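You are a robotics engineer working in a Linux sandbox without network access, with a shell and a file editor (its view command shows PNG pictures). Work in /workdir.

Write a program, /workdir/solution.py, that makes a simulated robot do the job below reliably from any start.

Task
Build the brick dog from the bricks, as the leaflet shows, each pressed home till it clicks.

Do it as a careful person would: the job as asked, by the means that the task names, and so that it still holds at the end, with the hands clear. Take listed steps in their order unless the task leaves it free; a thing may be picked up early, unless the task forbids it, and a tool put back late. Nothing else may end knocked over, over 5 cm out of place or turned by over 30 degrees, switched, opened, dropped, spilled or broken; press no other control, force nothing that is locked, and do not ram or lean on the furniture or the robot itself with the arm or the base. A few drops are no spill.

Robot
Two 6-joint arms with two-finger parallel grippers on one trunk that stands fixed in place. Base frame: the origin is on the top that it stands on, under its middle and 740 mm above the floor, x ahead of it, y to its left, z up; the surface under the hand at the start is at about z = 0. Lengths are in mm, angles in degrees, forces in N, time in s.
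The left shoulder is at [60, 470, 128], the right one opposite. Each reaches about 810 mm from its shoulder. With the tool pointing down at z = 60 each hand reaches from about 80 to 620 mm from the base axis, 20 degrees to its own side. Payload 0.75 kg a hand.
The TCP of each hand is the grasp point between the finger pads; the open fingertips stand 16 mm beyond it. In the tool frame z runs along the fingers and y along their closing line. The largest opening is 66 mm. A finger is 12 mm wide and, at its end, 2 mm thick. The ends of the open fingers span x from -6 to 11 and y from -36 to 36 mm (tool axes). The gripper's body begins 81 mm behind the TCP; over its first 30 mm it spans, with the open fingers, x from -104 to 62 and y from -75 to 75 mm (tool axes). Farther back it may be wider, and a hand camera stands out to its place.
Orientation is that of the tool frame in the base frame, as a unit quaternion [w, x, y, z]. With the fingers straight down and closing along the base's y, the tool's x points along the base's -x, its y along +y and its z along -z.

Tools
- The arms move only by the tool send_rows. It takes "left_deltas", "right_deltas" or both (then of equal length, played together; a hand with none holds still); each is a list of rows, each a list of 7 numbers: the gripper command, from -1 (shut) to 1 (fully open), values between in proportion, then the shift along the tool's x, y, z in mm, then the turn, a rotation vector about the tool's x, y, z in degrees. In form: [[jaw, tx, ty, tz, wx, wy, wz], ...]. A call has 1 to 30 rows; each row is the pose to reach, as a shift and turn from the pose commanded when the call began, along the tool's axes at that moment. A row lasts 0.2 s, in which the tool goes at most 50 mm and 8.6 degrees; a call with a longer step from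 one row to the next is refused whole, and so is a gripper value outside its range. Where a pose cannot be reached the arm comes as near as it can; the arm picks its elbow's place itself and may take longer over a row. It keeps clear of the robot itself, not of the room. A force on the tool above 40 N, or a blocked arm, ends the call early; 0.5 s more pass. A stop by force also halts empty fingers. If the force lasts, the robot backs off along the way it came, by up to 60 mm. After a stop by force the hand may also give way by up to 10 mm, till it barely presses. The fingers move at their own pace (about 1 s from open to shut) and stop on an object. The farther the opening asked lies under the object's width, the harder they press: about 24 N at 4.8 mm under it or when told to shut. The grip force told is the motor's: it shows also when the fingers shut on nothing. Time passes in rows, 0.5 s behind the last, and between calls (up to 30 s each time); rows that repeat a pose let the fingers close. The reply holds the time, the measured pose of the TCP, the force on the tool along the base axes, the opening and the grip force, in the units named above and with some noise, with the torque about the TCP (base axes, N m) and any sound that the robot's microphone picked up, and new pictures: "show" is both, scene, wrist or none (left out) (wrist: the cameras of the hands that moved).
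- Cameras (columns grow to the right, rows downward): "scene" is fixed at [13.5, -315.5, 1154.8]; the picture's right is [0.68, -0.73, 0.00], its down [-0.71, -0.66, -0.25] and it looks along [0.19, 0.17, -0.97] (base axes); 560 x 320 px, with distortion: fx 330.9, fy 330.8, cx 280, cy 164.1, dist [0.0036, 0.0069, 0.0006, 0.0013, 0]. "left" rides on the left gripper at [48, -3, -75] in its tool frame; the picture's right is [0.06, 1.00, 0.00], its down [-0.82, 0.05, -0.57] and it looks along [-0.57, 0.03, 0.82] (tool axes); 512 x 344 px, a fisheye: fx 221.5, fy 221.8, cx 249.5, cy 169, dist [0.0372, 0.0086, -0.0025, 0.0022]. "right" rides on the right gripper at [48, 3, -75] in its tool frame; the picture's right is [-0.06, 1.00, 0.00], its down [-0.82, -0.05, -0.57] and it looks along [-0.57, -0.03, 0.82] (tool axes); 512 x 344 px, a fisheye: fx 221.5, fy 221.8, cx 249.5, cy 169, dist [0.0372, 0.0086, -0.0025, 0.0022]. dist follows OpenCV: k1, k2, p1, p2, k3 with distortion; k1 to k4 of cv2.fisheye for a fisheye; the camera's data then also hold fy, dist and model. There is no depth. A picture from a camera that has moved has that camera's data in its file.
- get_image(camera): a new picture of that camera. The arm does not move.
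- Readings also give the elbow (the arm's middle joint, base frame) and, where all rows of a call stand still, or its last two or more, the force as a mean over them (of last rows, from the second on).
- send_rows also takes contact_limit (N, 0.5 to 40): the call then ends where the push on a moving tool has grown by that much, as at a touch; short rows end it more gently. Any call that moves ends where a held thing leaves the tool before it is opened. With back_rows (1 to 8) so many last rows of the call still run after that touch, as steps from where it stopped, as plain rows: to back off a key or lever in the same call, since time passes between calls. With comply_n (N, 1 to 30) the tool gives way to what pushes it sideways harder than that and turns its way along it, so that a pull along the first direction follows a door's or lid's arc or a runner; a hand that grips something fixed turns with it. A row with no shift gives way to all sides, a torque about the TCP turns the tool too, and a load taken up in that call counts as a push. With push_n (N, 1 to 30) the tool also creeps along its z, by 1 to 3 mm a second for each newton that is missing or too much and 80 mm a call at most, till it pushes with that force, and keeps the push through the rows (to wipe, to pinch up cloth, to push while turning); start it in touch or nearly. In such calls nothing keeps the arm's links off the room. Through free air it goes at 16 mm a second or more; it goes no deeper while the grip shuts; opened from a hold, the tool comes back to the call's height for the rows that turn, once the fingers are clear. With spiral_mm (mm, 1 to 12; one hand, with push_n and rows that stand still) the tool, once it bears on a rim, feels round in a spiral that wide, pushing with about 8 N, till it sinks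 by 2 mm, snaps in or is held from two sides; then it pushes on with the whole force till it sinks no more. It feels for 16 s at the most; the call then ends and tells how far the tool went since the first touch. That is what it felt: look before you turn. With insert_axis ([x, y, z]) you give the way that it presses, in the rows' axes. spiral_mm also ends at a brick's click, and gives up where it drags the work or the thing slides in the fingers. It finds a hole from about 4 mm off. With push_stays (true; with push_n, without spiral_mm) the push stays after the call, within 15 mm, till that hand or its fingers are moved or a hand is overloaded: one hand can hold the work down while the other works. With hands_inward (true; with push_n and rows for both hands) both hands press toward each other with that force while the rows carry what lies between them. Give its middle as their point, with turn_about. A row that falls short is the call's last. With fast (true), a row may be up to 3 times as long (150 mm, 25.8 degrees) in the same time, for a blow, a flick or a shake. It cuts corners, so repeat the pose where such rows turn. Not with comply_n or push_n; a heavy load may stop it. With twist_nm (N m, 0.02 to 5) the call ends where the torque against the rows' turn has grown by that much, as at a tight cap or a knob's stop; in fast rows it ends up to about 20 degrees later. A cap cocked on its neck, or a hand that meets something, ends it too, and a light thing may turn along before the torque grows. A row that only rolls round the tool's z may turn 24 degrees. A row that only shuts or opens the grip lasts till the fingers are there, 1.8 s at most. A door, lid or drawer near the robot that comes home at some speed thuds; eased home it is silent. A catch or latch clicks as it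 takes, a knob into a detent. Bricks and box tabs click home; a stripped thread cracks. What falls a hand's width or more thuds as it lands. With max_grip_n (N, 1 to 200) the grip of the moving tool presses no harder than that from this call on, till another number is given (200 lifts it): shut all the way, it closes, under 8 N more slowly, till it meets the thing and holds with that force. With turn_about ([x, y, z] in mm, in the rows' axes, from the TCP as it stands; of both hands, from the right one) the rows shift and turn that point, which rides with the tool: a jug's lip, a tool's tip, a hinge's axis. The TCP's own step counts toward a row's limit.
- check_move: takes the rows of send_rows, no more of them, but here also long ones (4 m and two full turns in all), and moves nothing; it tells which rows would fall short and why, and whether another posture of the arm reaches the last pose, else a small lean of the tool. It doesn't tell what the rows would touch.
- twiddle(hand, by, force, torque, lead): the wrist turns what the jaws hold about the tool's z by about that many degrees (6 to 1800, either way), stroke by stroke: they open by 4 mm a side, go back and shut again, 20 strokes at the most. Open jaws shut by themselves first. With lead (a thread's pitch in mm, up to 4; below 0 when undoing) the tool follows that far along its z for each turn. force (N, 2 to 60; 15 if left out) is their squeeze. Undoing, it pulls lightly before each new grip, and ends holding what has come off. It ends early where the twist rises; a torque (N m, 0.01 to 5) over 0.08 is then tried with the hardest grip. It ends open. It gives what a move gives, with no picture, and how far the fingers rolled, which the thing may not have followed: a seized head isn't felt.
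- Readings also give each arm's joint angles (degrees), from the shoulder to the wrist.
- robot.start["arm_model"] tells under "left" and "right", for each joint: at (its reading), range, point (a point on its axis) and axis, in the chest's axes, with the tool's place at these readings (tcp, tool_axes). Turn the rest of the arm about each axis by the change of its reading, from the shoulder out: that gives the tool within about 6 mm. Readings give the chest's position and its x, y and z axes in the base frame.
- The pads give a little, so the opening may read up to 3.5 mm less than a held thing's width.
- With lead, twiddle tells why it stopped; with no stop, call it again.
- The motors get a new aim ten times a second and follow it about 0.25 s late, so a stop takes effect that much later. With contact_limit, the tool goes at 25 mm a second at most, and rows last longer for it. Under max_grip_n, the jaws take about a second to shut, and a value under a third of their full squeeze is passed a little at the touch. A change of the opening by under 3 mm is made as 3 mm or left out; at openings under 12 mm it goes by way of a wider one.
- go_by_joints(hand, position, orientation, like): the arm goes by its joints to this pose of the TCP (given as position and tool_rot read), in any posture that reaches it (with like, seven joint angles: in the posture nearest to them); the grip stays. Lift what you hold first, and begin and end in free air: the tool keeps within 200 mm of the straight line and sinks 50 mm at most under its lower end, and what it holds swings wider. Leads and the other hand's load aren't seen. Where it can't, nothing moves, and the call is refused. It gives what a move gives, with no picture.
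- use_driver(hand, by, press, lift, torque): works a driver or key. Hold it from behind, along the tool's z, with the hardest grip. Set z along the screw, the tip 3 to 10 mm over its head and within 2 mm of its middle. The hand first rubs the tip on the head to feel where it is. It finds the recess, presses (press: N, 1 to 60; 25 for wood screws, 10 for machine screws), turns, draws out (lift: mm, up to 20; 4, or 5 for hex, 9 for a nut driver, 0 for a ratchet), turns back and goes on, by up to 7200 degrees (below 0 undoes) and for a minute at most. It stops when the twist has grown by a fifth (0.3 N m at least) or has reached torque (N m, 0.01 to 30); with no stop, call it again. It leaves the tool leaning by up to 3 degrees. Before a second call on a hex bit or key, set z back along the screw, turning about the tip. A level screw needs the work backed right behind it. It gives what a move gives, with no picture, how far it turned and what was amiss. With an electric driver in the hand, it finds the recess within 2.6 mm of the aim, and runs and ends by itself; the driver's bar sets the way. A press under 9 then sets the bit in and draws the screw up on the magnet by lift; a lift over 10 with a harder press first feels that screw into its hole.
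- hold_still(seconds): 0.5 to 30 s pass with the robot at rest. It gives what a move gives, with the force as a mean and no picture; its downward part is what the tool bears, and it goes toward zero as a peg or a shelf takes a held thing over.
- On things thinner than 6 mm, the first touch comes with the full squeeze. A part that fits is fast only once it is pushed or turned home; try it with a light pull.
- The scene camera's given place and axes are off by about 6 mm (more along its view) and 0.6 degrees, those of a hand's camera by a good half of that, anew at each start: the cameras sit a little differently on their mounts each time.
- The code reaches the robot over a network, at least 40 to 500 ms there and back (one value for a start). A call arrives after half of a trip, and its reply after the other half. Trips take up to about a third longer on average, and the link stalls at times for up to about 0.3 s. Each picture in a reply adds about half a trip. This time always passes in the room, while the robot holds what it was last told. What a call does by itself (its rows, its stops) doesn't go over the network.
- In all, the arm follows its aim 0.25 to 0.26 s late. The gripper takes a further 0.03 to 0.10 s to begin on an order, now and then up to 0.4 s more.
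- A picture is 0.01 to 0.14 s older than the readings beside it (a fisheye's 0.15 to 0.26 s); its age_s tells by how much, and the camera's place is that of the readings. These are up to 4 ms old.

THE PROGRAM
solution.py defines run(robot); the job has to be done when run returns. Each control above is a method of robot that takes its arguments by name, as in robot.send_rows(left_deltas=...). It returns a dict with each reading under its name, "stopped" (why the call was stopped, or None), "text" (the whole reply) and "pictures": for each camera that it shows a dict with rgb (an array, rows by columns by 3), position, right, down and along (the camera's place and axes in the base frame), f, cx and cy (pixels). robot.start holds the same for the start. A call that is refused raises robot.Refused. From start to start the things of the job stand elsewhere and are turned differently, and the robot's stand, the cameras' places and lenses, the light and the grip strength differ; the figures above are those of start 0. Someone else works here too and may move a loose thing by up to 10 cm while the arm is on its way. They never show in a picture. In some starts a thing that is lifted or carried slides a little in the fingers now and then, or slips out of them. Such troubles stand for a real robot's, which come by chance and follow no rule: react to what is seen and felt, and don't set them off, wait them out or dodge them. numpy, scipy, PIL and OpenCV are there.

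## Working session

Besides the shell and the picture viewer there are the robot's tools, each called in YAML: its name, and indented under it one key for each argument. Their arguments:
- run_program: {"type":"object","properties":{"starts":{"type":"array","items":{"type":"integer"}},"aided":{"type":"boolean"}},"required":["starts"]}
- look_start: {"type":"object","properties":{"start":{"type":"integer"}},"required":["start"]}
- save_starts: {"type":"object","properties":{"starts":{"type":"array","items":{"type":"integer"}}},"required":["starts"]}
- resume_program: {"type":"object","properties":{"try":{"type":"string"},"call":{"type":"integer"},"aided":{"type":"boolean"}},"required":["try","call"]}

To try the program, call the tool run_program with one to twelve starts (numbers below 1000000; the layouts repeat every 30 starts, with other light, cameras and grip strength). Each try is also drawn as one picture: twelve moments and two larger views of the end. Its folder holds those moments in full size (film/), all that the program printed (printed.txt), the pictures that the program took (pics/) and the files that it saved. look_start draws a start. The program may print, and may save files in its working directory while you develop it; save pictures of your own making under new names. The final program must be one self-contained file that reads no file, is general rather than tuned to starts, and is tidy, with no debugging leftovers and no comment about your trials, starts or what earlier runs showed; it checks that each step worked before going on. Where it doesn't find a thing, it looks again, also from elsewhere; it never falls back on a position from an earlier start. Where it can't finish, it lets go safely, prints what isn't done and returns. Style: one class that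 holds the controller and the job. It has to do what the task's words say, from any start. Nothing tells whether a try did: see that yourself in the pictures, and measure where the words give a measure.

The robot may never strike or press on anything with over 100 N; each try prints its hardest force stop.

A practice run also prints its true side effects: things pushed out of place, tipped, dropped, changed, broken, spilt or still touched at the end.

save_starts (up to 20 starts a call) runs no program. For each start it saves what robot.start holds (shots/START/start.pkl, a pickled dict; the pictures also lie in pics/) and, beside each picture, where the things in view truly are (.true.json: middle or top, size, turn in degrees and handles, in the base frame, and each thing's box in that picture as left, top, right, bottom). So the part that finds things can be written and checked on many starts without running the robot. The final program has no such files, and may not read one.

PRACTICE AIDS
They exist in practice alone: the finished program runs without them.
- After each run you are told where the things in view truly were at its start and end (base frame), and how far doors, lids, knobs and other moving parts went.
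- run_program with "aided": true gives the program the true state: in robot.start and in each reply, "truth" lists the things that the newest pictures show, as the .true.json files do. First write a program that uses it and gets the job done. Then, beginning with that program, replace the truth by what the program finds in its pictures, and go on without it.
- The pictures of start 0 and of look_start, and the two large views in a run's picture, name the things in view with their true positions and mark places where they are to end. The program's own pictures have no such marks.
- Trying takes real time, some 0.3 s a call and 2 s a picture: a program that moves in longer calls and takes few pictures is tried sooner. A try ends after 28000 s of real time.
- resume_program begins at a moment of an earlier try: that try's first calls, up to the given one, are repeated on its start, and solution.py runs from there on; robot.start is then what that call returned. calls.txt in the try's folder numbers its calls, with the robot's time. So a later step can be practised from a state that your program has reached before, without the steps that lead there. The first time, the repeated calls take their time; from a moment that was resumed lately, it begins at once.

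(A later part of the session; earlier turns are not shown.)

```bash
cd /workdir; cat src/g0.py src/p0.py
```

```text
# The hand's shape, obstacles and grasps

TIP = np.array([3.0, 0.0, 16.0])
BODY_BOXES = (((-35, 35), (-78, 78), (-110, -68)), ((35, 64), (-14, 14), (-100, -62)),
              ((-118, -30), (-28, 28), (-160, -85)), ((-40, 40), (-40, 40), (-245, -110)))
LEAFLET_LEAN, POLE, RAIL_HEIGHT, RAIL_DEPTH = 21.0, 27.0, 182.0, 68.0

def jaw_for(width):
    return float(np.clip(2 * width / OPENING - 1, -1, 1))

def down(x, y, z, yaw):
    return pose((x, y, z), turn(z=yaw) @ DOWN)

def raised(T, lift):
    return pose((0, 0, lift)) @ T

def turned_about(T, pivot, rotation):
    return pose(pivot, rotation) @ pose(-np.asarray(pivot)) @ T

def box_surface(spans, spacing):
    axes = [np.linspace(low, high, int((high - low) / spacing) + 2) for low, high in spans]
    points = np.stack(np.meshgrid(*axes), -1).reshape(-1, 3)
    return points[np.isclose(points[..., None], np.array(spans)).any((1, 2))]

@lru_cache(None)
def brick_points(kind):
    s = shape(kind)
    return s.corners if s.form == 'round' else box_surface([*np.c_[-s.half, s.half], (0, s.height)], 11)

@lru_cache(None)
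def hand_parts():
    corners = np.array(FINGER_HULLS[0])
    tip, root = corners[[0, 1, 3, 2]], corners[[5, 4, 7, 6]]
    rims = [tip + (root - tip) * s for s in np.linspace(0, 1.1, 13) ** 1.5]
    finger = np.vstack([rim + (np.roll(rim, 1, 0) - rim) * s for rim in rims for s in (0, 1 / 3, 2 / 3)])
    return finger, np.vstack([box_surface(spans, 22) for spans in BODY_BOXES])

def hand_points(width):
    finger, body = hand_parts()
    finger = finger + [0, width / 2, 0]
    return np.vstack([finger, finger * [1, -1, 1], body])

def solid(place, half, top, rounding=0.0):
    """An upright box with rounded sides that reaches down without end."""
    return Record(back=inverse(place), half=np.array(half, float), top=top, rounding=rounding)

TABLE = solid(UPRIGHT, (3000, 3000), -1)

def part_solids(s, place):
    if place[2, 2] < 0.99:
        points = apply(place, hull_points(s.kind))
        centre, size, yaw = cv2.minAreaRect(points[:, :2].astype(np.float32))
        return [solid(flat(*centre, 0, yaw), np.array(size) / 2, points[:, 2].max())]
    rounding = s.half[0] if s.form == 'round' else 0.0
    studs = solid(place @ pose(s.studs.mean(0)), np.ptp(s.studs[:, :2], axis=0) / 2 + STUD_RADIUS, STUD_HEIGHT, STUD_RADIUS)
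    return [solid(place, s.half, s.height, rounding), studs]

def leaflet_solid(x, y_from, y_to):
    foot = pose((x - 3, (y_from + y_to) / 2, 0), turn(y=LEAFLET_LEAN))
    return solid(foot @ pose((100, 0, 0)), (100, (y_to - y_from) / 2 + 5), 300)

def wall_solids(x, y):
    """The walls beyond the table's corner, each with its rail that juts out over the table."""
    faces = [pose((x, y, RAIL_HEIGHT), turn(z=yaw) @ turn(y=-90)) for yaw in (0, -90)]
    return [body for face in faces for body in (solid(face, (3000, 3000), 25), solid(face, (35, 3000), RAIL_DEPTH))]

def distances(solids, points):
    """Signed distance from each solid to each point."""
    back = np.array([s.back for s in solids])
    rounding, top = np.array([[s.rounding, s.top] for s in solids]).T[..., None]
    local = points @ back[:, :3, :3].transpose(0, 2, 1) + back[:, None, :3, 3]
    x, y = np.moveaxis(np.abs(local[..., :2]) - np.array([s.half for s in solids])[:, None], -1, 0) + rounding
    side = np.hypot(np.maximum(x, 0), np.maximum(y, 0)) + np.minimum(np.maximum(x, y), 0) - rounding
    above = local[..., 2] - top
    return np.hypot(np.maximum(side, 0), np.maximum(above, 0)) + np.minimum(np.maximum(side, above), 0)

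def rooms(solids, tool, points):
    """Room between each solid and points that ride on the tool; those far from the fingertips need more."""
    return (distances(solids, apply(tool, points)) - 0.05 * np.clip(TIP[2] - points[:, 2], 0, 120)).min(1)

def clearance(solids, tool, points):
    return float(rooms(solids, tool, points).min())

@lru_cache(None)
def grasps(kind):
    """Ways to hold an upright brick, the most upright first. Only from the level ones can it be set on studs.
    Fingers that close askew turn the brick into line."""
    s, ways = shape(kind), []
    skews = (0,) if s.form == 'round' else (0, 24, -24, 40, -40)
    for yaw, skew in product(range(0, 360, 15 if s.form == 'round' else 90), skews):
        across = 1 if yaw % 180 == 0 or s.form == 'round' else 0
        width, by_lip = 2 * s.half[across], s.form == 'slope' and across == 0
        side = SLOPE_LIP if by_lip else s.height
        span = (width + 14 * abs(np.sin(np.radians(skew)))) / np.cos(np.radians(skew))
        if span > 55 or (abs(skew) > 30 and s.half[1 - across] < 1.4 * s.half[across]):
            continue
        for pitch, roll in product(range(-48, 49, 8), (0, 5, -5, 10, -10)):
            dip = 5.6 * abs(np.sin(np.radians(pitch))) + width / 2 * abs(np.sin(np.radians(roll)))
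            height = 7.5 + 0.5 * dip if side == BRICK else 2.0 + 0.7 * dip
            if height > side - (2.2 if roll else 1.4):
                continue
            nearer = np.clip((abs(pitch) - 24) / 3, 0, s.half[1 - across] - 7.9) * np.sign(pitch) * (s.form == 'box')
            centre = pose((-5.5 * across * (s.form == 'slope'), 0, height + 3)) @ down(0, 0, 0, yaw) @ pose((-nearer, 0, 0))
            tool, held = (centre @ pose(rotation=turn(z=-k * skew) @ turn(y=pitch) @ turn(x=k * roll)) @ pose(3 * UP - TIP)
                          for k in (1, 0))
            cost = (pitch / 12) ** 2 + abs(roll) * 0.8 + (skew / 9) ** 2 + 8 * by_lip + (not 20 < width < 40) + 0.5 * (yaw % 90 != 0)
            ways.append(Record(tool=tool, held=held, width=width, span=span, cost=cost, key=(yaw, skew, pitch, roll),
                               level=roll == skew == 0 and abs(pitch) < 36 and not by_lip))
    return sorted(ways, key=lambda way: way.cost)

def is_level(grip):
    """Whether a brick sits in the fingers so that it can be set on studs."""
    return grip[2, 2] < -0.79 and abs(grip[1, 2]) < 0.07

def landing_cost(kind, up, drop=0.0):
    """How far from upright a brick ends that is let go over the table with this direction of its own pointing up.
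    One that lands on its side with energy to spare may roll on to its studs."""
    s = shape(kind)
    normals, points = s.planes[:, :3], hull_points(kind) - mass_centre(kind)
    heights = (points @ normals.T).max(0)
    downs = -unit(up + 0.25 * np.vstack([np.eye(3), -np.eye(3)]))
    faces = (downs @ normals.T / heights).argmax(1)
    cost, height = 10 * (1 + normals[faces, 2]), heights[faces]
    spare, barrier = drop - (points @ up).min() - height, np.hypot(height, s.height - mass_centre(kind)[2]) - height
    return float(np.mean(cost + (cost > 1) * (20 - cost) * np.clip((spare + 0.1) / barrier / 3, 0, 0.8)))

def best_release(kind, grip, width, most=81):
    """The pose over the table in which to let go of a held brick so that it ends as near upright as the hand allows."""
    hand, options = apply(inverse(grip), hand_points(width + 10)), []
    margins = 0.05 * np.clip(TIP[2] - hand_points(width + 10)[:, 2], 0, 120) - 0.5
    if (hand[:, 2] - margins).min() > -1:
        return Record(lie=UPRIGHT, cost=0.0)
    for pitch, roll in [(p, 0) for p in range(-most, most + 1, 3)] + [(0, r) for r in range(-60, 61, 6) if r]:
        lie = resting(kind, DOWN @ turn(y=pitch, x=roll) @ grip[:3, :3])
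        drop = max(0, (margins - apply(lie, hand)[:, 2]).max())
        cost = landing_cost(kind, lie[2, :3], drop) + (drop / 12) ** 2 + (pitch / 70) ** 2 + (roll / 40) ** 2
        options.append(Record(lie=raised(lie, drop), cost=cost))
    return min(options, key=lambda option: option.cost)

@lru_cache(64)
def righting_grasps(kind, up):
    """Ways to hold a brick that has fallen over; first those from which the hand can turn it farthest back."""
    s, points, up, ways = shape(kind), hull_points(kind), unit(np.array(up)), []
    axes = {'box': np.eye(3), 'slope': np.eye(3)[1:], 'round': np.vstack([np.c_[COMPASS[:12], np.zeros(12)], UP])}[s.form]
    middle = np.array([-6.5 if s.form == 'slope' else 0, 0, s.height / 2])
    for (index, axis), sign, pitch, aside in product(enumerate(axes), (1, -1), range(-48, 49, 8), (0, 1)[:1 + (s.form == 'box')]):
        along = points @ axis
        if np.ptp(along) > 50 or abs(axis @ up) > (0.14 if s.form == 'round' and not axis[2] else 0.5):
            continue
        across, ahead = sign * axis, -unit(up - (up @ axis) * axis)
        forth = np.cross(across, ahead)
        rotation = np.c_[forth, across, ahead] @ turn(y=pitch)
        centre = middle + axis * ((along.min() + along.max()) / 2 - middle @ axis)
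        centre = centre - forth * aside * np.sign(pitch) * np.clip(np.ptp(points @ forth) / 2 - 9, 0, 20)
        lowest = (points @ up).min() + 2 + 4 * abs(np.sin(np.radians(pitch)))
        centre = centre + up * max(0, lowest - (centre + 3 * rotation[:, 2]) @ up)
        tool = pose(centre, rotation) @ pose(3 * UP - TIP)
        cost = best_release(kind, inverse(tool), np.ptp(along)).cost + (pitch / 40) ** 2 + 0.3 * aside
        ways.append(Record(tool=tool, held=tool, width=np.ptp(along), span=np.ptp(along) + 2, cost=2 * cost, level=False,
                           key=(index, sign, pitch, aside)))
    return sorted(ways, key=lambda way: way.cost)

# The leaflet

LEAFLET = (  # piece; its middle in studs from the plate's middle, toward the nose and to the side; its level in plates; its turn
    ('white 2x4', -4, 0, 1, 90), ('white 2x4', 2, 0, 1, 90), ('red round', 5, 0, 1, 0),
    ('orange 2x2', -4, 0, 4, 0), ('orange 2x2', 2, 0, 4, 0),
    ('white 2x8', -1, 0, 7, 0),
    ('orange 2x3', 1.5, 0, 10, 0), ('black 2x3', -1.5, 0, 10, 0), ('orange 2x2', -4, 0, 10, 0),
    ('blue plate', 1.5, 0, 13, 0), ('orange slope', -4, 0, 13, 0),
    ('white 2x4', 2, 0, 14, 0), ('white 1x2', -4.5, 0, 16, 0),
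    ('orange 2x4', 1, 0, 17, 90), ('black round', 3, 0, 17, 0),
    ('orange 2x2', 1, 0, 20, 0),
    ('black slope', 1, -2, 20, -90), ('black slope', 1, 2, 20, 90),
)

def overlap(step, other):
    """How far the pieces of two steps overlap when seen from above; zero where they just touch."""
    span = sum(np.abs(s.site[:2, :2]) @ shape(s.kind).half for s in (step, other))
    return (span - np.abs(step.site - other.site)[:2, 3]).min()

def tops_of(steps):
    """The steps whose pieces have no other over them: the head first, then the latest."""
    tops = [step for k, step in enumerate(steps) if all(overlap(step, later) < 1 for later in steps[k + 1:])]
    return sorted(tops[::-1], key=lambda step: not step.on_neck)

def leaflet_steps():
    """The steps, each with the direction that leads away from a piece already beside it, and with the height
    over its seat to which the piece must have sunk to be let go without a click."""
    steps = []
    for number, (kind, x, y, level, yaw) in enumerate(LEAFLET):
        step = Record(number=number, kind=kind, site=flat(x * PITCH, y * PITCH, level * PLATE, yaw), away=np.zeros(2),
                      on_neck=x == 1 and y == 0, overhangs=y != 0, relays=0, is_on=False)
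        step.sunk = 1.0 if step.overhangs else 3.2 if len(shape(kind).studs) > 4 else 2.0
        for other in steps:
            offset = step.site[:3, 3] - other.site[:3, 3]
            if offset[2] == 0 and overlap(step, other) > -1:
                step.away = unit(offset[:2])
        steps.append(step)
    return steps

def lying_of(kind, site, gap):
    """How a piece lies that is off its site by gap: at worst aside, and on average shifted and above."""
    studs = shape(kind).studs * [1, 1, 0]
    moved = apply(gap, studs) - studs
    return Record(aside=np.linalg.norm(moved[:, :2], axis=1).max(), shift=site[:2, :2] @ moved[:, :2].mean(0),
                  above=moved[:, 2].mean(), gap=gap)

def is_engaged(lying, doubt=0.0):
    """The deeper a piece has sunk, the surer it is that its studs are in."""
    return lying.aside < doubt + np.interp(lying.above, (2.3, 3.3, 4.0, 4.6, 5.2), (2.5, 1.0, 0.5, 0.4, 0))

def pushing_poses(step):
    """Poses with the fingertips on two rows of studs, and their opening. An ear alone would lever the head off,
    so there the second finger bears on the far side of the head."""
    x, y, z = shape(step.kind).studs.mean(0) + UP * STUD_HEIGHT
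    x, turned, opening = (x - PITCH, 90, 2 * PITCH - 2) if step.overhangs else (x, 0, PITCH - 2)
    return [step.site @ down(x, y, z, turned + yaw) @ pose(rotation=turn(y=pitch)) @ pose(-TIP)
            for pitch in (0, 8, -8, 16, -16, 24, -24) for yaw in (0, 180)], opening
```

```bash
cd /workdir; sed -n 1,330p src/j1.py
```

```text
    # Searching

    def survey(self):
        """Looks over the whole table with both hands."""
        views, self.surveys = [], self.surveys + 1
        if self.surveys > MOST_SURVEYS:
            raise Defeat('a piece is nowhere to be seen')
        for arm in self.arms[::-1]:
            for row, y in enumerate(SURVEY_ROWS[arm.hand]):
                for x, pitch in SURVEY_VIEWS[::-1 if row % 2 else 1]:
                    self.travel(arm, self.reach(arm, down(x, y, 230, 0) @ pose(rotation=turn(y=-pitch))))
                    views.append((self.scan(arm), arm.q))
        for view, q in views:
            view.camera = self.tool(view.arm, q) @ view.arm.mount
        self.feet = list(sheet_feet([view for view, _ in views]))
        self.walls = wall_solids(*table_corner([view for view, _ in views]))
        self.loose = [t for t in self.loose if t.askew or distances(self.fixtures(), apply(self.place_of(t), UP[None] * 6)).min() > 0]

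    def viewpoints(self, centre, heights, twist, arms):
        """Arms and their joints with the hand free over a point."""
        solids = self.obstacles()
        for arm, height, offset in product(arms, heights, (0, 45, -45, 90, -90, 135, -135, 180)):
            bearing = np.degrees(np.arctan2(*(centre - arm.chain.shoulder)[1::-1]))
            try:
                q = self.reach(arm, down(*centre[:2], height, bearing + offset + twist) @ pose((-10, 0, 0)), pivot=centre)
            except Setback:
                continue
            if clearance(solids, self.tool(arm, q), self.load_points(arm)) > 12 and self.allowed(arm, self.tool(arm, q)):
                yield arm, q

    def look_at(self, centre, heights, twist=0, arms=None):
        """Takes a hand over a point and scans from there. Returns the view, or None if no hand gets there."""
        arms = arms or sorted(self.arms, key=lambda arm: np.linalg.norm(centre - arm.chain.shoulder))
        for arm, q in islice(self.viewpoints(centre, heights, twist, arms), 3):
            try:
                self.travel(arm, q)
                return self.scan(arm)
            except Setback:
                self.withdraw(arm)
        return None

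    def find(self, kind):
        """Loose bricks of a kind. Looks closer, and then everywhere again, as long as there is none."""
        def promise(thing):
            spare = sum(other.known and other.kind == thing.kind for other in self.loose) > needed.count(thing.kind)
            doubt = thing.known * (3 if spare else -3 * thing.detail ** 2) - 2.5 * thing.looks
            return doubt - thing.misfits.get(kind, 5 if thing.misfits else 3.5) - self.gap_to(thing, middle) / 300
        needed, middle = [step.kind for step in self.steps[len(self.dog.parts) - 1:]], self.place_of(self.dog)[:3, 3]
        for least in (-6, -9):
            for _ in range(25):
                found = [thing for thing in self.loose if thing.known and thing.kind == kind]
                if found:
                    return found
                doubtful = max((thing for thing in self.loose if family(thing.kind) == family(kind)), key=promise, default=None)
                if doubtful is None or promise(doubtful) < least:
                    break
                doubtful.looks += 1
                self.look_at(self.place_of(doubtful)[:3, 3], (105, 140, 180, 230), 100 * (doubtful.looks - 1))
            if least == -6:
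                self.survey()
        self.note_fall(kind, middle, [])
        raise Setback('the %s stands nowhere on the table' % kind)

    def find_dog(self, arms=None):
        self.dog_seen = False
        for twist in (0, 120, 240) if self.dog else ():
            if not self.dog_seen:
                self.look_at(self.place_of(self.dog)[:3, 3], (230, 260), twist, arms)
        if not self.dog_seen:
            self.survey()
        if not self.dog_seen:
            raise Setback('the plate is not to be found')

    def note_fall(self, kind, point, others=None, places=()):
        """Notes that a brick lies somewhere near a point, perhaps at one of the places, and which things are not it."""
        others = [thing for thing in self.loose if thing.known] if others is None else others
        self.fallen = Record(kind=kind, point=point * [1, 1, 0], others=others, places=places, ruled_out=[])

    def lose(self, arm):
        self.note_fall(arm.held.kind, self.tool(arm)[:3, 3])
        arm.held = None

    def spot_fallen(self, view, near, radius):
        """Guesses for the fallen brick among the patches of its colour that nothing else accounts for."""
        kind, dog, guesses = self.fallen.kind, self.place_of(self.dog), []
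        others = [thing for thing in self.loose if any(thing is other for other in self.fallen.others)]
        hulls = [apply(self.pose_of(thing), hull_points(thing.kind)) for thing in others]
        view.covered = cv2.dilate(self.hidden(view.arm, view, self.dog.parts[1:]) | shadow_mask(view, hulls), np.ones((5, 5)))
        view.covers = self.covers(view.arm, inverse(view.camera))
        view.covers += [(shape(thing.kind), self.pose_of(thing)) for thing in others if self.gap_to(thing, near) < 100]
        props = self.fixtures()[1:] + [body for thing in others + [self.dog] for body in self.solids_of(thing)]
        for blob in blobs(view, view.covered, self.foot(), sorted({family(kind), (shape(kind).colour,)})):
            centre = blob.point
            if (blob.area < 150 or blob.cut > 0.6 or blob.shares[shape(kind).colour] < 0.12 or not self.may_be_brick(view, centre)
                    or np.linalg.norm((centre - near)[:2]) > radius):
                continue
            levels = {0.0} | {place[2, 3] + s.height + STUD_HEIGHT for s, place in self.dog.parts if distances(
                part_solids(s, dog @ place), on_level(view, blob.centre, place[2, 3] + s.height + 10)).min() < 18}
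            may_lean = len(levels) > 1 or distances(props, centre[None]).min() < shape(kind).half.max() + 8
            rival = max((g.fit.match for g in identify(view, blob, view.covers, (5, 5, 2, 1, 1, 5)) if g.kind != kind), default=0)
            guesses += [g for g in fallen_guesses(view, blob, kind, sorted(levels), may_lean) if g.fit.match > rival - 0.03]
        return guesses

    def confirm(self, guess):
        """Looks at a guess from close by and from three sides. Returns the pose that the pictures bear out best."""
        middle, views, guesses = middle_of(guess), [], [guess]
        for twist in (0, 120, 240):
            view = self.look_at(middle, middle[2] + np.array([85, 115, 150, 190]), twist)
            if view:
                views.append(view)
                guesses += self.spot_fallen(view, middle, 50)
        guesses.sort(key=lambda other: -agreement(views, other))
        guesses = guesses[:1] + [refined(views, other) for other in [guess] + guesses[:15] if views]
        return max(guesses, key=lambda other: agreement(views, other))

    def suspects(self):
        """Guesses for the fallen brick: its likely places, then what shows from high up, near the fall first."""
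        point = self.fallen.point
        yield from (Record(kind=self.fallen.kind, place=place, leans=False) for place in self.fallen.places)
        spots = [np.array([x, y, 0.0]) for x in (130, 290, 450, 600) for y in range(-540, 400, 180)]
        for count, spot in enumerate([point] * 3 + sorted(spots, key=lambda spot: np.linalg.norm(spot - point))):
            view = self.look_at(spot, (170, 200, 230, 260), 120 * count * (count < 3))
            guesses = [g for g in self.spot_fallen(view, spot, 300) if g.fit.match > 0.33] if view else []
            yield from sorted(guesses, key=lambda g: np.linalg.norm(middle_of(g) - point) / 100 - g.score)

    def hunt(self):
        """Finds the brick that fell, however it has come to lie. If no guess is sure, the best one will do."""
        ruled_out, best = self.fallen.ruled_out, Record(worth=2.4, place=None)
        for guess in self.suspects():
            if all(np.linalg.norm((middle_of(guess) - point) * [1, 1, 0.5]) > 25 for point in ruled_out):
                best = max(best, self.confirm(guess), key=lambda other: other.worth)
                ruled_out.append(middle_of(guess))
                if best.worth > 4 and best.match > 0.44:
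                    break
        if best.place is None:
            raise Defeat('the %s is nowhere to be seen' % self.fallen.kind)
        self.adopt(best)

    def adopt(self, guess):
        """Enters the fallen brick as found, on the table or wherever it lies."""
        others, self.fallen, step = self.fallen.others, None, self.next_step()
        self.loose = [thing for thing in self.loose if any(thing is other for other in others)
                      or family(thing.kind) != family(guess.kind) or self.gap_to(thing, middle_of(guess)) > 30]
        site = self.place_of(self.dog) @ step.site
        gaps = [inverse(site @ flat(0, 0, 0, yaw)) @ guess.place for yaw in range(0, 360, symmetry(step.kind))]
        if guess.kind == step.kind and any(is_engaged(lying_of(step.kind, site, gap), 0.3) and gap[2, 3] > -4 for gap in gaps):
            self.dog.parts.append((shape(step.kind), step.site))
            step.is_on = True
            return
        thing = self.new_thing(guess.kind, guess.place)
        thing.known, thing.detail, thing.votes, thing.others = True, 1.0, {guess.kind: 10.0}, others
        if guess.place[2, 2] < 0.997 or guess.place[2, 3] > 5:
            self.set_askew(thing, guess.place)
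        self.loose.append(thing)

    # Planning

    def strain(self, arm, tool, width, solids):
        """How awkward it is to come down to a pose of the hand; infinite if it can't be done."""
        high = self.joints_for(arm, raised(tool, 27))
        q = None if high is None else self.joints_for(arm, tool, high)
        room = -1 if q is None else clearance(solids, raised(tool, 2), hand_points(width + 8))
        if room < 0.5:
            return np.inf
        stretch = np.linalg.norm(apply(tool, -WRIST * UP) - arm.chain.shoulder)
        return max(0, 4.5 - room) + (max(0, stretch - 560) / 22) ** 2 + (max(0, 230 - stretch) / 40) ** 2 + (abs(q[5]) / 165) ** 4

    def best_site(self, arm, step, held, width, solids):
        """The step's site, turned by the piece's symmetry to suit the hand's pose in the piece's frame."""
        sites = [step.site @ flat(0, 0, 0, yaw) for yaw in range(0, 360, symmetry(step.kind))]
        options = [(self.strain(arm, self.place_of(self.dog) @ site @ held, width, solids), site) for site in sites]
        return min(options, key=lambda option: option[0])

    def is_approachable(self, arm, tool, solids):
        high = self.over(arm, tool, 80)
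        return clearance(solids, high, hand_points(OPENING)) > 0 and self.allowed(arm, tool, (0, 30, 55, 80))

    def best_pick(self, thing, solids, step=None, limit=np.inf, place=None):
        """The easiest grasp of a brick, or of it at another place; with a step, one that also sets it there."""
        best, banned = None, thing.banned if place is None else set()
        place = self.pose_of(thing) if place is None else place
        for way, arm in product(grasps(thing.kind) if place[2, 2] > 0.8 else righting_grasps(thing.kind, tuple(place[2, :3])), self.arms):
            if way.cost >= limit or (step and not way.level) or (arm.hand, way.key) in banned:
                continue
            cost = way.cost + 20 * (place @ way.tool)[2, 1] ** 2 + self.strain(arm, place @ way.tool, way.span, solids)
            if step and cost < limit:
                cost += self.best_site(arm, step, way.held, way.width, solids)[0]
            if cost < limit and not self.is_approachable(arm, place @ way.tool, solids):
                banned.add((arm.hand, way.key))
            elif cost < limit:
                best, limit = Record(thing=thing, arm=arm, way=way, cost=cost), cost
        return best

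    def easiest(self, step, solids):
        """What the step costs with the best of all grasps."""
        best = np.inf
        for way, arm in product(grasps(step.kind), self.arms):
            if way.level and way.cost < best:
                best = min(best, way.cost + self.best_site(arm, step, way.held, way.width, solids)[0])
        return best

    def allowance(self, step, solids):
        """What the step may cost before it is better to put the brick down and take it anew."""
        return self.easiest(step, solids) + DETOUR * (1 + step.relays)

    def plan_pick(self, things, step=None):
        for goal in (step, None) if step else (None,):
            limit = self.allowance(goal, self.obstacles()) if goal else np.inf
            plans = [self.best_pick(thing, self.obstacles(thing), goal, limit) for thing in things]
            if any(plans):
                return min(filter(None, plans), key=lambda plan: plan.cost)
        thing = min(things, key=lambda thing: thing.looks)
        thing.banned, thing.looks = set(), thing.looks + 1
        for other in self.neighbours(thing) if thing.looks > 1 else ():
            plan = self.best_pick(other, self.obstacles(other))
            if plan:
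                return plan
        self.look_at(self.place_of(thing)[:3, 3], (140, 180, 230), 50 * thing.looks)
        raise Setback('there is no way to grasp the %s' % thing.kind)

    def neighbours(self, thing):
        """The bricks that may be in the fingers' way, the nearest first."""
        def gap(other):
            return distances(self.solids_of(other), apply(self.pose_of(thing), brick_points(thing.kind))).min()
        return sorted((other for other in self.loose if other.known and other is not thing and gap(other) < 25), key=gap)

    def free_place(self, arm, step, lie):
        """A place on the table where this arm can put its brick and one arm can take it on to its step."""
        thing, now = arm.held, self.obstacles()
        then = self.obstacles(later=self.steps[len(self.dog.parts) - 1:step.number])
        limit, best = self.allowance(step, then), None
        spots = np.array([(x, y, 5.0) for x in range(90, 440, 20) for y in range(-480, 180, 20)])
        spans = np.array([np.linalg.norm((spots - other.chain.shoulder)[:, :2], axis=1) for other in self.arms])
        site = apply(self.place_of(self.dog), step.site[:3, 3])
        builder = min(self.arms, key=lambda other: np.linalg.norm(site - other.chain.shoulder))
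        far = spans[[other is arm or other is builder for other in self.arms]].max(0)
        glimpsed = [body for other in self.loose if other.detail == 0 for body in self.solids_of(other)]
        room = np.minimum(distances([s for s in then + glimpsed if s is not TABLE], spots).min(0), 70 if lie is UPRIGHT else 100)
        worth = room - np.maximum(far - 480, 0) * 0.4 - np.linalg.norm(spots - self.tool(arm)[:3, 3], axis=1) * 0.03
        worth -= 1000 * ((room < 30) | (spans.min(0) < 235) | (np.linalg.norm(spots, axis=1) < 130))
        for rank, k in enumerate(np.argsort(-worth)[:80]):
            for yaw in range(0, 360, 30):
                place, bound = flat(*spots[k, :2], 0, yaw), best.cost if best else np.inf
                points = apply(place @ lie, brick_points(thing.kind))
                if (k, yaw) in thing.banned or distances([s for s in now if s is not TABLE], points).min() < 14:
                    continue
                cost = self.strain(arm, place @ lie @ inverse(arm.grip), thing.width, now)
                if cost < bound and lie is UPRIGHT and limit < np.inf:
                    plan = self.best_pick(thing, then, step, min(bound - cost, limit), place)
                    cost += plan.cost if plan else limit + 10
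                if cost < bound:
                    best = Record(place=place, cost=cost, key=(k, yaw))
            if best and best.cost < limit - DETOUR + 1.5 + 0.5 * rank:
                break
        if best is None:
            raise Setback('there is no free place on the table')
        thing.banned.add(best.key)
        return best.place

    # Fine moves

    def shake_in(self, arm, target, show=False):
        """Comes to rest at a pose. The joints stick, so they are shaken less and less, and their lead is learnt."""
        goal = self.reach(arm, target, arm.q)
        path = joint_path(arm.chain, arm.command, goal + arm.lead, 6)
        if not self.play(arm, path + [goal + arm.lead + (-1) ** k * (1 - k / 10) * DITHER for k in range(11)], show):
            raise Setback('a move was stopped')
        arm.lead += 0.6 * (goal - arm.q)
        return pose_gap(target, self.tool(arm))

    def settle(self, arm, target, tolerance, tries=4):
        """Comes down to a pose, or on to what lies in the way. Returns how high over the pose the hand stays."""
        for count in range(tries):
            near = (np.abs(self.shake_in(arm, target)[:3]) < tolerance).all()
            height = (self.tool(arm) - target)[2, 3]
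            if near or (count and (height > 6 or arm.push > 18)):
                break
        return height

    def set_jaw(self, arm, width):
        arm.jaw = jaw_for(width)
        self.play(arm, [arm.command] * 2)

    def roomy_opening(self, tool, width, solids):
        room = {extra: clearance(solids, raised(tool, 3), hand_points(width + extra)) for extra in (8, 11, 14, 17)}
        return width + max(room, key=lambda extra: min(room[extra], extra / 2))

    def lift(self, arm, height, show=False, first=25 * UP):
        """Raises the hand, beginning with the shift given."""
        poses = pose(first) @ self.tool(arm), self.over(arm, pose(first * [1, 1, 0]) @ self.tool(arm), height)
        self.follow(arm, [self.reach(arm, T, arm.q) for T in poses], 9, show)

    def withdraw(self, arm):
        """Gets the hand up into free air after something went wrong."""
        if arm.held and arm.width < arm.held.width - 6:
            self.lose(arm)
        here, higher = (clearance(self.obstacles(), raised(self.tool(arm), z), self.load_points(arm)) for z in (0, 40))
        if self.tool(arm)[2, 3] < 220 and (here < min(15, higher - 2) or not arm.exact):
            self.lift(arm, 40)
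        if not arm.held:
            arm.jaw = 1.0

    def press(self, arm, above, first, most, gently=False):
        """Pushes straight down on a brick that stands so far above its seat, harder step by step, then eases off.
        Ends at a sound, where something gives way, or at a force: the first until the studs are in, then the most.
        Gently, the steps are smaller and the studs must be well in."""
        start, sounds, force = self.tool(arm), self.clicks + self.pops, 0
        for _ in range(20):
            force = max(force, arm.push)
            depth = start[2, 3] - self.tool(arm)[2, 3]
            goal = self.joints_for(arm, raised(start, -depth), arm.q)
            limit = most if above - depth < (1.5 if gently else 3.4) else first
            if self.clicks + self.pops > sounds or goal is None or depth > above + (0.6 if gently else 2) or arm.push > limit:
                break
            torque = -forward(arm.chain, arm.q)[1][2] * 180 / np.pi * (2.5 if gently else 5)
            if not self.play(arm, [arm.command + torque / STIFFNESS + 0.5 * (goal - arm.q)]):
                break
        pressed = arm.q
        self.play(arm, joint_path(arm.chain, arm.command, pressed + resting_lead(arm.chain, pressed), 8) or [arm.command])
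        arm.exact &= not self.has_strayed(arm, pressed) and max(force, arm.push) < 35
        return force

    def touch_down(self, arm, target, beside=(0, 0)):
        """Lands on a pose: all joints but the shoulder are shaken to their last angles just above it, coming from
        so far beside it, until they are right; then the shoulder alone lowers the hand."""
        goal = self.joints_for(arm, target, arm.q)
        if goal is None:
            raise Setback('the site is out of reach')
        J = forward(arm.chain, goal)[1]
        rise, swing = np.eye(6)[1] / J[2, 1], np.linalg.pinv(J[:2] * [1, 0, 0, 0, 1, 0], 0.1) @ beside
```

```bash
cd /workdir; sed -n 330,690p src/j1.py
```

```text
        rise, swing = np.eye(6)[1] / J[2, 1], np.linalg.pinv(J[:2] * [1, 0, 0, 0, 1, 0], 0.1) @ beside
        lead = resting_lead(arm.chain, goal, -1)
        for count in range(8):
            path = [goal + HOVER * rise + lead + (1 - k / 10) * ((-1) ** k * DITHER + swing) for k in range(11)]
            if not self.play(arm, joint_path(arm.chain, arm.command, path[0], 4)[:-1] + path):
                raise Setback('a move was stopped')
            height = J[2] @ (arm.q - goal)
            miss = arm.q - goal - height * rise
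            if np.linalg.norm(J[:2] @ miss) < 0.45 + 0.04 * count:
                break
            lead -= miss * [1, 0, 1, 1, 1, 1] / (count + 1.5)
        landed = arm.command - (height + HOVER) / 2 * rise + [0, 0.25, 0, 0, 0, 0]
        self.play(arm, list(np.linspace(arm.command, landed, 7)[1:]), show=True)

    # Handling

    def approach(self, plan):
        """Brings the hand over the brick in two looks. Returns whether the brick is still where the plan had it."""
        arm, thing, kind = plan.arm, plan.thing, plan.thing.kind
        for height in (80, 50):
            before = self.pose_of(thing)
            self.travel(arm, self.reach(arm, self.over(arm, before @ plan.way.tool, height), pivot=before[:3, 3]))
            view = self.scan(arm)
            if not any(thing is other for other in self.loose) or thing.kind != kind:
                return False
            if not thing.fresh and not self.sight(arm, view, thing, 2.0):
                self.doubt(thing)
                return False
            if np.abs(to_twist(inverse(before) @ self.pose_of(thing))).max() > 12:
                return False
        return True

    def doubt(self, thing):
        thing.known, thing.votes = False, {}
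        if thing.askew:
            self.forget(thing)
            self.note_fall(thing.kind, self.place_of(thing)[:3, 3], thing.others)

    def pick(self, things, step=None):
        """Goes to the best of the bricks and takes it. Returns the arm, or None if the close look changed the plan."""
        def above(height):
            return self.over(arm, self.pose_of(thing) @ way.tool, height)
        plan = self.plan_pick(things, step)
        arm, thing, way = plan.arm, plan.thing, plan.way
        thing.banned.add((arm.hand, way.key))
        if not self.approach(plan):
            thing.banned.discard((arm.hand, way.key))
            return None
        solids, thin = self.obstacles(thing), apply(above(0), TIP)[2] < PLATE
        if self.strain(arm, above(0), way.span, solids) == np.inf:
            return None
        opening = self.roomy_opening(above(0), way.span, solids)
        arm.jaw = jaw_for(opening)
        top = apply(self.pose_of(thing), hull_points(thing.kind))[:, 2].max() - apply(above(0), TIP)[2]
        self.follow(arm, [self.reach(arm, above(max(top, 16) + 11), arm.q)], 12)
        self.shake_in(arm, above(top + 6.5), show=True)
        before = self.pose_of(thing)
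        if not self.sight(arm, self.look(arm), thing) or np.abs(to_twist(inverse(before) @ self.pose_of(thing))).max() > 4 + 4 * thing.askew:
            raise Setback('the %s is not under the fingers' % thing.kind)
        if abs(self.settle(arm, above(0), (2, 2, 0.8 if thin else 1.5))) > 3:
            raise Setback('the fingers do not get down beside the %s' % thing.kind)
        slid = (inverse(self.tool(arm)) @ self.pose_of(thing) - inverse(way.tool))[:3, 3] * [1, 0, 1]
        arm.grip = pose(slid) @ inverse(way.held)
        self.set_jaw(arm, 0)
        if abs(arm.width - way.width + 1) > 4:
            self.set_jaw(arm, opening)
            raise Setback('the fingers missed the %s' % thing.kind)
        self.forget(thing)
        arm.held, thing.width, thing.match, thing.failures = thing, way.width, 0.6, 0
        thing.askew, thing.parts = False, [(shape(thing.kind), UPRIGHT)]
        points, solids = self.load_points(arm), [s for s in solids if s is not TABLE]
        shifts = [np.array([*radius * direction, 4]) for radius in (3, 6) for direction in COMPASS[::2]]
        self.lift(arm, 30, True, max([4 * UP] + shifts, key=lambda s: min(clearance(solids, pose(s) @ self.tool(arm), points), 4)))
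        self.check_grip(arm, self.look(arm))
        return arm

    def release(self, arm, solids, first=25 * UP):
        opening, arm.held = self.roomy_opening(self.tool(arm), arm.held.width, solids), None
        self.set_jaw(arm, opening)
        self.lift(arm, 40, first=first)
        arm.jaw = 1.0

    def put_down(self, arm, step):
        """Puts the held brick on the table, as near upright as can be."""
        def above(height):
            return raised(place @ lie @ inverse(arm.grip), height)
        thing = arm.held
        lie = best_release(thing.kind, arm.grip, thing.width, max(45, 81 - int(12 * thing.failures))).lie
        place = self.free_place(arm, step, lie)
        self.travel(arm, self.reach(arm, above(45)))
        self.check_grip(arm, self.scan(arm))
        solids = self.obstacles()
        if self.strain(arm, above(1), thing.width, solids) == np.inf:
            raise Setback('the place on the table is not free')
        self.follow(arm, [self.reach(arm, above(12), arm.q)], 12)
        if self.settle(arm, above(0), (5, 5, 1.5), 3) > 6 and lie is UPRIGHT:
            self.lift(arm, 40)
            self.loose.append(self.new_thing(thing.kind, place))
            raise Setback('something lies under the %s' % thing.kind)
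        if lie is UPRIGHT and thing.match > 0.35:
            self.set_place(thing, self.tool(arm) @ arm.grip, 2.0)
            thing.banned = set()
            self.loose.append(thing)
        else:
            self.note_fall(thing.kind, place[:3, 3])
        self.release(arm, solids, 25 * UP if lie is UPRIGHT else -35 * self.tool(arm)[:3, 2])

    def take_stock(self, arm, site, looseness=1.0):
        """Sees the dog and the held brick in one picture. Returns how the brick lies from its site."""
        view = self.look(arm)
        self.check_grip(arm, view)
        self.dog_seen = self.spot_dog(arm, view, looseness)
        return lying_of(arm.held.kind, site, inverse(self.dog.seen @ site) @ self.tool(arm) @ arm.grip)

    def over_site(self, arm, site, height, shift=(0, 0)):
        return self.dog.seen @ pose((*shift, height)) @ site @ inverse(arm.grip)

    def can_set(self, arm, site):
        return is_level(arm.grip) and self.strain(arm, self.over_site(arm, site, 0), arm.held.width, self.obstacles()) < np.inf

    def bring(self, arm, step, site):
        """Brings the held brick close over its site in three looks. Returns whether the plan still holds."""
        for height in (55, 30, 15):
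            if height > 15:
                self.dog.seen = self.place_of(self.dog)
                self.travel(arm, self.reach(arm, self.over_site(arm, site, height, 3 * step.away)))
            elif not self.can_set(arm, site):
                arm.held.failures += 1
                return False
            else:
                if step.away.any():
                    self.shake_in(arm, self.over_site(arm, site, 29, 4 * step.away))
                self.follow(arm, [self.reach(arm, self.over_site(arm, site, height, 4 * step.away), arm.q)], 5, show=True)
            before = self.dog.seen
            self.take_stock(arm, site, 0.1 if height > 15 else 1.0)
            if not self.dog_seen:
                raise Setback('the plate is not where it was')
            if np.abs(to_twist(inverse(before) @ self.dog.seen)).max() > 12:
                return False
        return True

    def seat(self, arm, step, site, lying, clicks, clung):
        """Presses the landed brick if its studs may be in. Returns whether it can be let go.
        An ear that sits on the studs' tops would lever the head off under a hard push."""
        for doubt in (0.8, 0):
            if self.clicks > clicks or not self.is_firm() or not is_engaged(lying, doubt + clung):
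                break
            first = 14 if step.overhangs else 29 if is_engaged(lying, clung) else 16
            force = self.press(arm, lying.above + clung, first, 29, step.overhangs)
            lying = lying if self.clicks > clicks else self.take_stock(arm, site)
            if force > (14 if step.overhangs else 26) or lying.above < 1:
                break
        return self.clicks > clicks or clung > 1 or (is_engaged(lying) and lying.above < step.sunk + clung)

    def attach(self, arm, step, site):
        """Sets the held brick on its studs, presses it and lets go. Where it lands on the studs' tops, it lifts it
        and tries again; where the plate then clings to it and comes up too, it sets both down and presses anew."""
        clicks, bias, clung = self.clicks, np.zeros(2), 0
        for attempt in range(10):
            if not clung:
                if attempt > 7 or not self.is_firm() or (attempt and not self.can_set(arm, site)):
                    break
                aim = 0.7 * COMPASS[7 * attempt % 24] * (attempt > 3) - 0.6 * step.away - bias
                self.touch_down(arm, self.over_site(arm, site, STUD_HEIGHT, aim), self.dog.seen[:2, :2] @ step.away * 3)
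            lying = self.take_stock(arm, site)
            if lying.above < STUD_HEIGHT + 1:
                bias = np.clip(bias + 0.3 * lying.shift, -1, 1)
            if self.seat(arm, step, site, lying, clicks, clung):
                solids = self.obstacles()
                self.dog.parts.append((shape(step.kind), step.site))
                return self.release(arm, solids)
            landed = arm.q
            self.follow(arm, [self.reach(arm, self.over_site(arm, site, 15, 3 * step.away), arm.q)], 5, show=True)
            self.take_stock(arm, site)
            clung = 0 if self.dog_seen else clung + 1
            if clung:
                self.follow(arm, [landed], 3, show=True)
        arm.held.failures += 2
        raise Setback('the %s does not find its studs' % step.kind)

    def standing(self, arm, step):
        """How the piece of a step lies on the dog, or None if it isn't there."""
        view = self.look(arm)
        self.dog_seen = self.spot_dog(arm, view, 1.0)
        if not self.dog_seen:
            raise Setback('the plate is not where it was')
        T = inverse(view.camera) @ self.dog.seen @ step.site
        covers = finger_covers(inverse(arm.mount @ T), arm.width)
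        covers += [(s, inverse(step.site) @ place) for s, place in self.dog.parts[1:] if place is not step.site]
        fits = [fit_edges(view, T @ pose(shift), [(shape(step.kind), UPRIGHT)], covers, (2, 2, 3, 2, 2, 2))
                for shift in ((0, 0, 0), (0, 0, 3), (2, 0, 0), (-2, 0, 0), (0, 2, 0), (0, -2, 0))]
        fit = max(fits, key=lambda fit: fit.match)
        _, share = colour_share(view, fit.T, step.kind, covers, [shape(step.kind).colour])
        return lying_of(step.kind, step.site, inverse(T) @ fit.T) if fit.match > 0.33 and share > 0.4 else None

    def plan_push(self, step):
        """The easiest way to put the fingertips on a piece of the dog."""
        (tools, opening), solids, plans = pushing_poses(step), self.obstacles(), []
        for arm, tool in product(self.arms, tools):
            cost = self.strain(arm, raised(self.place_of(self.dog) @ tool, 3), opening - 8, solids) + 40 * (1 + tool[2, 2])
            plans.append(Record(step=step, arm=arm, tool=tool, opening=opening, cost=cost))
        return min(plans, key=lambda plan: plan.cost)

    def strike_off(self, step, lying):
        """Notes that a piece has come off the dog, and makes its step the next one."""
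        last = self.place_of(self.dog) @ step.site @ (lying.gap if lying else pose(STUD_HEIGHT * UP))
        self.note_fall(step.kind, last[:3, 3], places=[last])
        del self.dog.parts[step.number + 1]
        self.steps.insert(len(self.dog.parts) - 1, self.steps.pop(step.number))
        for number, other in enumerate(self.steps):
            other.number = number
        self.pushes = 0

    def push_home(self):
        """Pushes with the fingertips on the last piece, which has not clicked. A pop doesn't tell which joint has
        opened, so after one it pushes on each piece that has no other over it in turn."""
        built = self.steps[:len(self.dog.parts) - 1]
        plans = [self.plan_push(step) for step in (tops_of(built) if self.pops else built[-1:])]
        plans = [plan for plan in plans if plan.cost < np.inf] or plans
        plan, rounds = plans[self.pushes % len(plans)], self.pushes // len(plans)
        arm, step = plan.arm, plan.step
        self.travel(arm, self.reach(arm, raised(self.place_of(self.dog) @ plan.tool, 30)))
        lying = self.standing(arm, step)
        engaged = lying and (is_engaged(lying, 5) if self.pops else is_engaged(lying, 1 - rounds / 2) and lying.aside < 2)
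        if not engaged and not step.is_on and (rounds or step is built[-1]):
            self.strike_off(step, lying)
            raise Setback('the %s has come off again' % step.kind)
        arm.jaw = jaw_for(plan.opening)
        target, above = self.dog.seen @ plan.tool, max(lying.above, 0) if lying else 1.0
        self.follow(arm, [self.reach(arm, raised(target, 15), arm.q)], 5)
        self.touch_down(arm, raised(target, above))
        if not self.is_firm():
            self.press(arm, above + 1, 38, 38)
        self.pushes, step.is_on = self.pushes + 1, False
        self.lift(arm, 30)
        arm.jaw = 1.0
        if rounds > 1 and not self.is_firm() and lying and lying.above < 0.8 and lying.aside < 1.2:
            self.joints = len(built)
            self.unheard.append(built[-1].kind)

    # The job

    def make_room(self, step):
        """Moves aside a brick that would be too hard to grasp once the dog beside it has grown. Returns whether it did."""
        for thing in self.loose:
            uses = [later for later in self.steps[step.number + 1:] if thing.known and later.kind == thing.kind]
            if not uses or thing.looks > 5 or self.gap_to(thing, self.place_of(self.dog)[:3, 3]) > 200:
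                continue
            now, then = (self.best_pick(thing, self.obstacles(thing, self.steps[step.number:end]))
                         for end in (step.number, min(step.number + 1, uses[-1].number)))
            if now and (then is None or then.cost > now.cost + 3):
                thing.looks += 2
                arm = self.pick([thing])
                if arm:
                    self.put_down(arm, uses[-1])
                return True
        return False

    def deliver(self, arm, step):
        """Builds the held brick in if it is the step's and the grip suits, or else puts it down."""
        thing, solids = arm.held, self.obstacles()
        thing.failures += 2 * (thing.match < 0.35)
        if thing.kind == step.kind and thing.failures < 2 and is_level(arm.grip) and self.is_firm():
            cost, site = self.best_site(arm, step, inverse(arm.grip), thing.width, solids)
            if cost < self.allowance(step, solids) + 1:
                if self.bring(arm, step, site):
                    self.attach(arm, step, site)
                return
        self.put_down(arm, next((later for later in self.steps[step.number:] if later.kind == thing.kind), step))
        step.relays += thing.kind == step.kind

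    def next_step(self):
        return self.steps[min(len(self.dog.parts), len(self.steps)) - 1]

    def advance(self):
        """Does the next thing that the job needs."""
        if self.is_firm():
            self.joints, self.pops, self.pushes = len(self.dog.parts) - 1, 0, 0
        step, arm = self.next_step(), next((arm for arm in self.arms if arm.held), None)
        askew = [thing for thing in self.loose if thing.askew]
        if not self.dog_seen:
            self.find_dog(arm and [arm])
        elif arm:
            self.deliver(arm, step)
        elif self.fallen:
            self.hunt()
        elif not self.is_firm():
            self.push_home()
        elif askew:
            self.pick(askew, step if askew[0].kind == step.kind else None)
        elif not self.make_room(step):
            self.pick(self.find(step.kind), step)

    def choose_direction(self):
        """The plate is the same either way round: the dog faces the way that is easier to build."""
        totals = []
        for _ in range(2):
            self.state[self.dog.slots[2]] += 180
            totals.append(sum(min(20, self.easiest(step, self.obstacles(later=self.steps[:step.number]))) for step in self.steps))
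        self.state[self.dog.slots[2]] += 180 * (totals[0] < totals[1])

    def persist(self, action, finished, what):
        """Repeats an action until something holds, getting the hands clear after each setback."""
        troubled = False
        for _ in range(MOST_ATTEMPTS):
            try:
                for arm in self.arms if troubled else ():
                    self.withdraw(arm)
                if finished():
                    return
                troubled = False
                action()
            except (Setback, self.robot.Refused) as trouble:
                self.report(trouble)
                troubled = True
                for thing in filter(None, (arm.held for arm in self.arms)):
                    thing.failures += 0.5
        if not finished():
            raise Defeat('gave up on ' + what)

    def is_firm(self):
        return self.joints >= len(self.dog.parts) - 1

    def is_done(self, number):
        return len(self.dog.parts) > number + 1 and self.is_firm()

    def build(self):
        self.persist(self.find_dog, lambda: self.dog_seen, 'finding the plate')
        self.choose_direction()
        for number in range(len(self.steps)):
            self.persist(self.advance, lambda: self.is_done(number), 'the ' + self.steps[number].kind)

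    def clear_away(self):
        """Puts down what a hand still holds and parks both arms."""
        for arm in self.arms:
            self.withdraw(arm)
            if arm.held:
                self.put_down(arm, self.next_step())
        for arm in self.arms:
            self.park(arm)

    def report(self, trouble):
        print('Trying again:', trouble)

    def work(self):
        try:
            self.build()
            if self.unheard:
                print('The dog is built, but a click is missing since the %s was set.' % ' and the '.join(self.unheard))
            else:
                print('The dog is built, and every piece has clicked home.')
        except Defeat as defeat:
            missing = self.steps[min(self.joints, len(self.dog.parts) - 1) if self.dog else 0:]
            print('Not finished: %s. Not on yet: %s.' % (defeat, ', '.join(step.kind for step in missing)))
        try:
            self.persist(self.clear_away, lambda: all(arm.parked for arm in self.arms), 'parking the arms')
        except Defeat as defeat:
            print('Not finished: %s.' % defeat)
```

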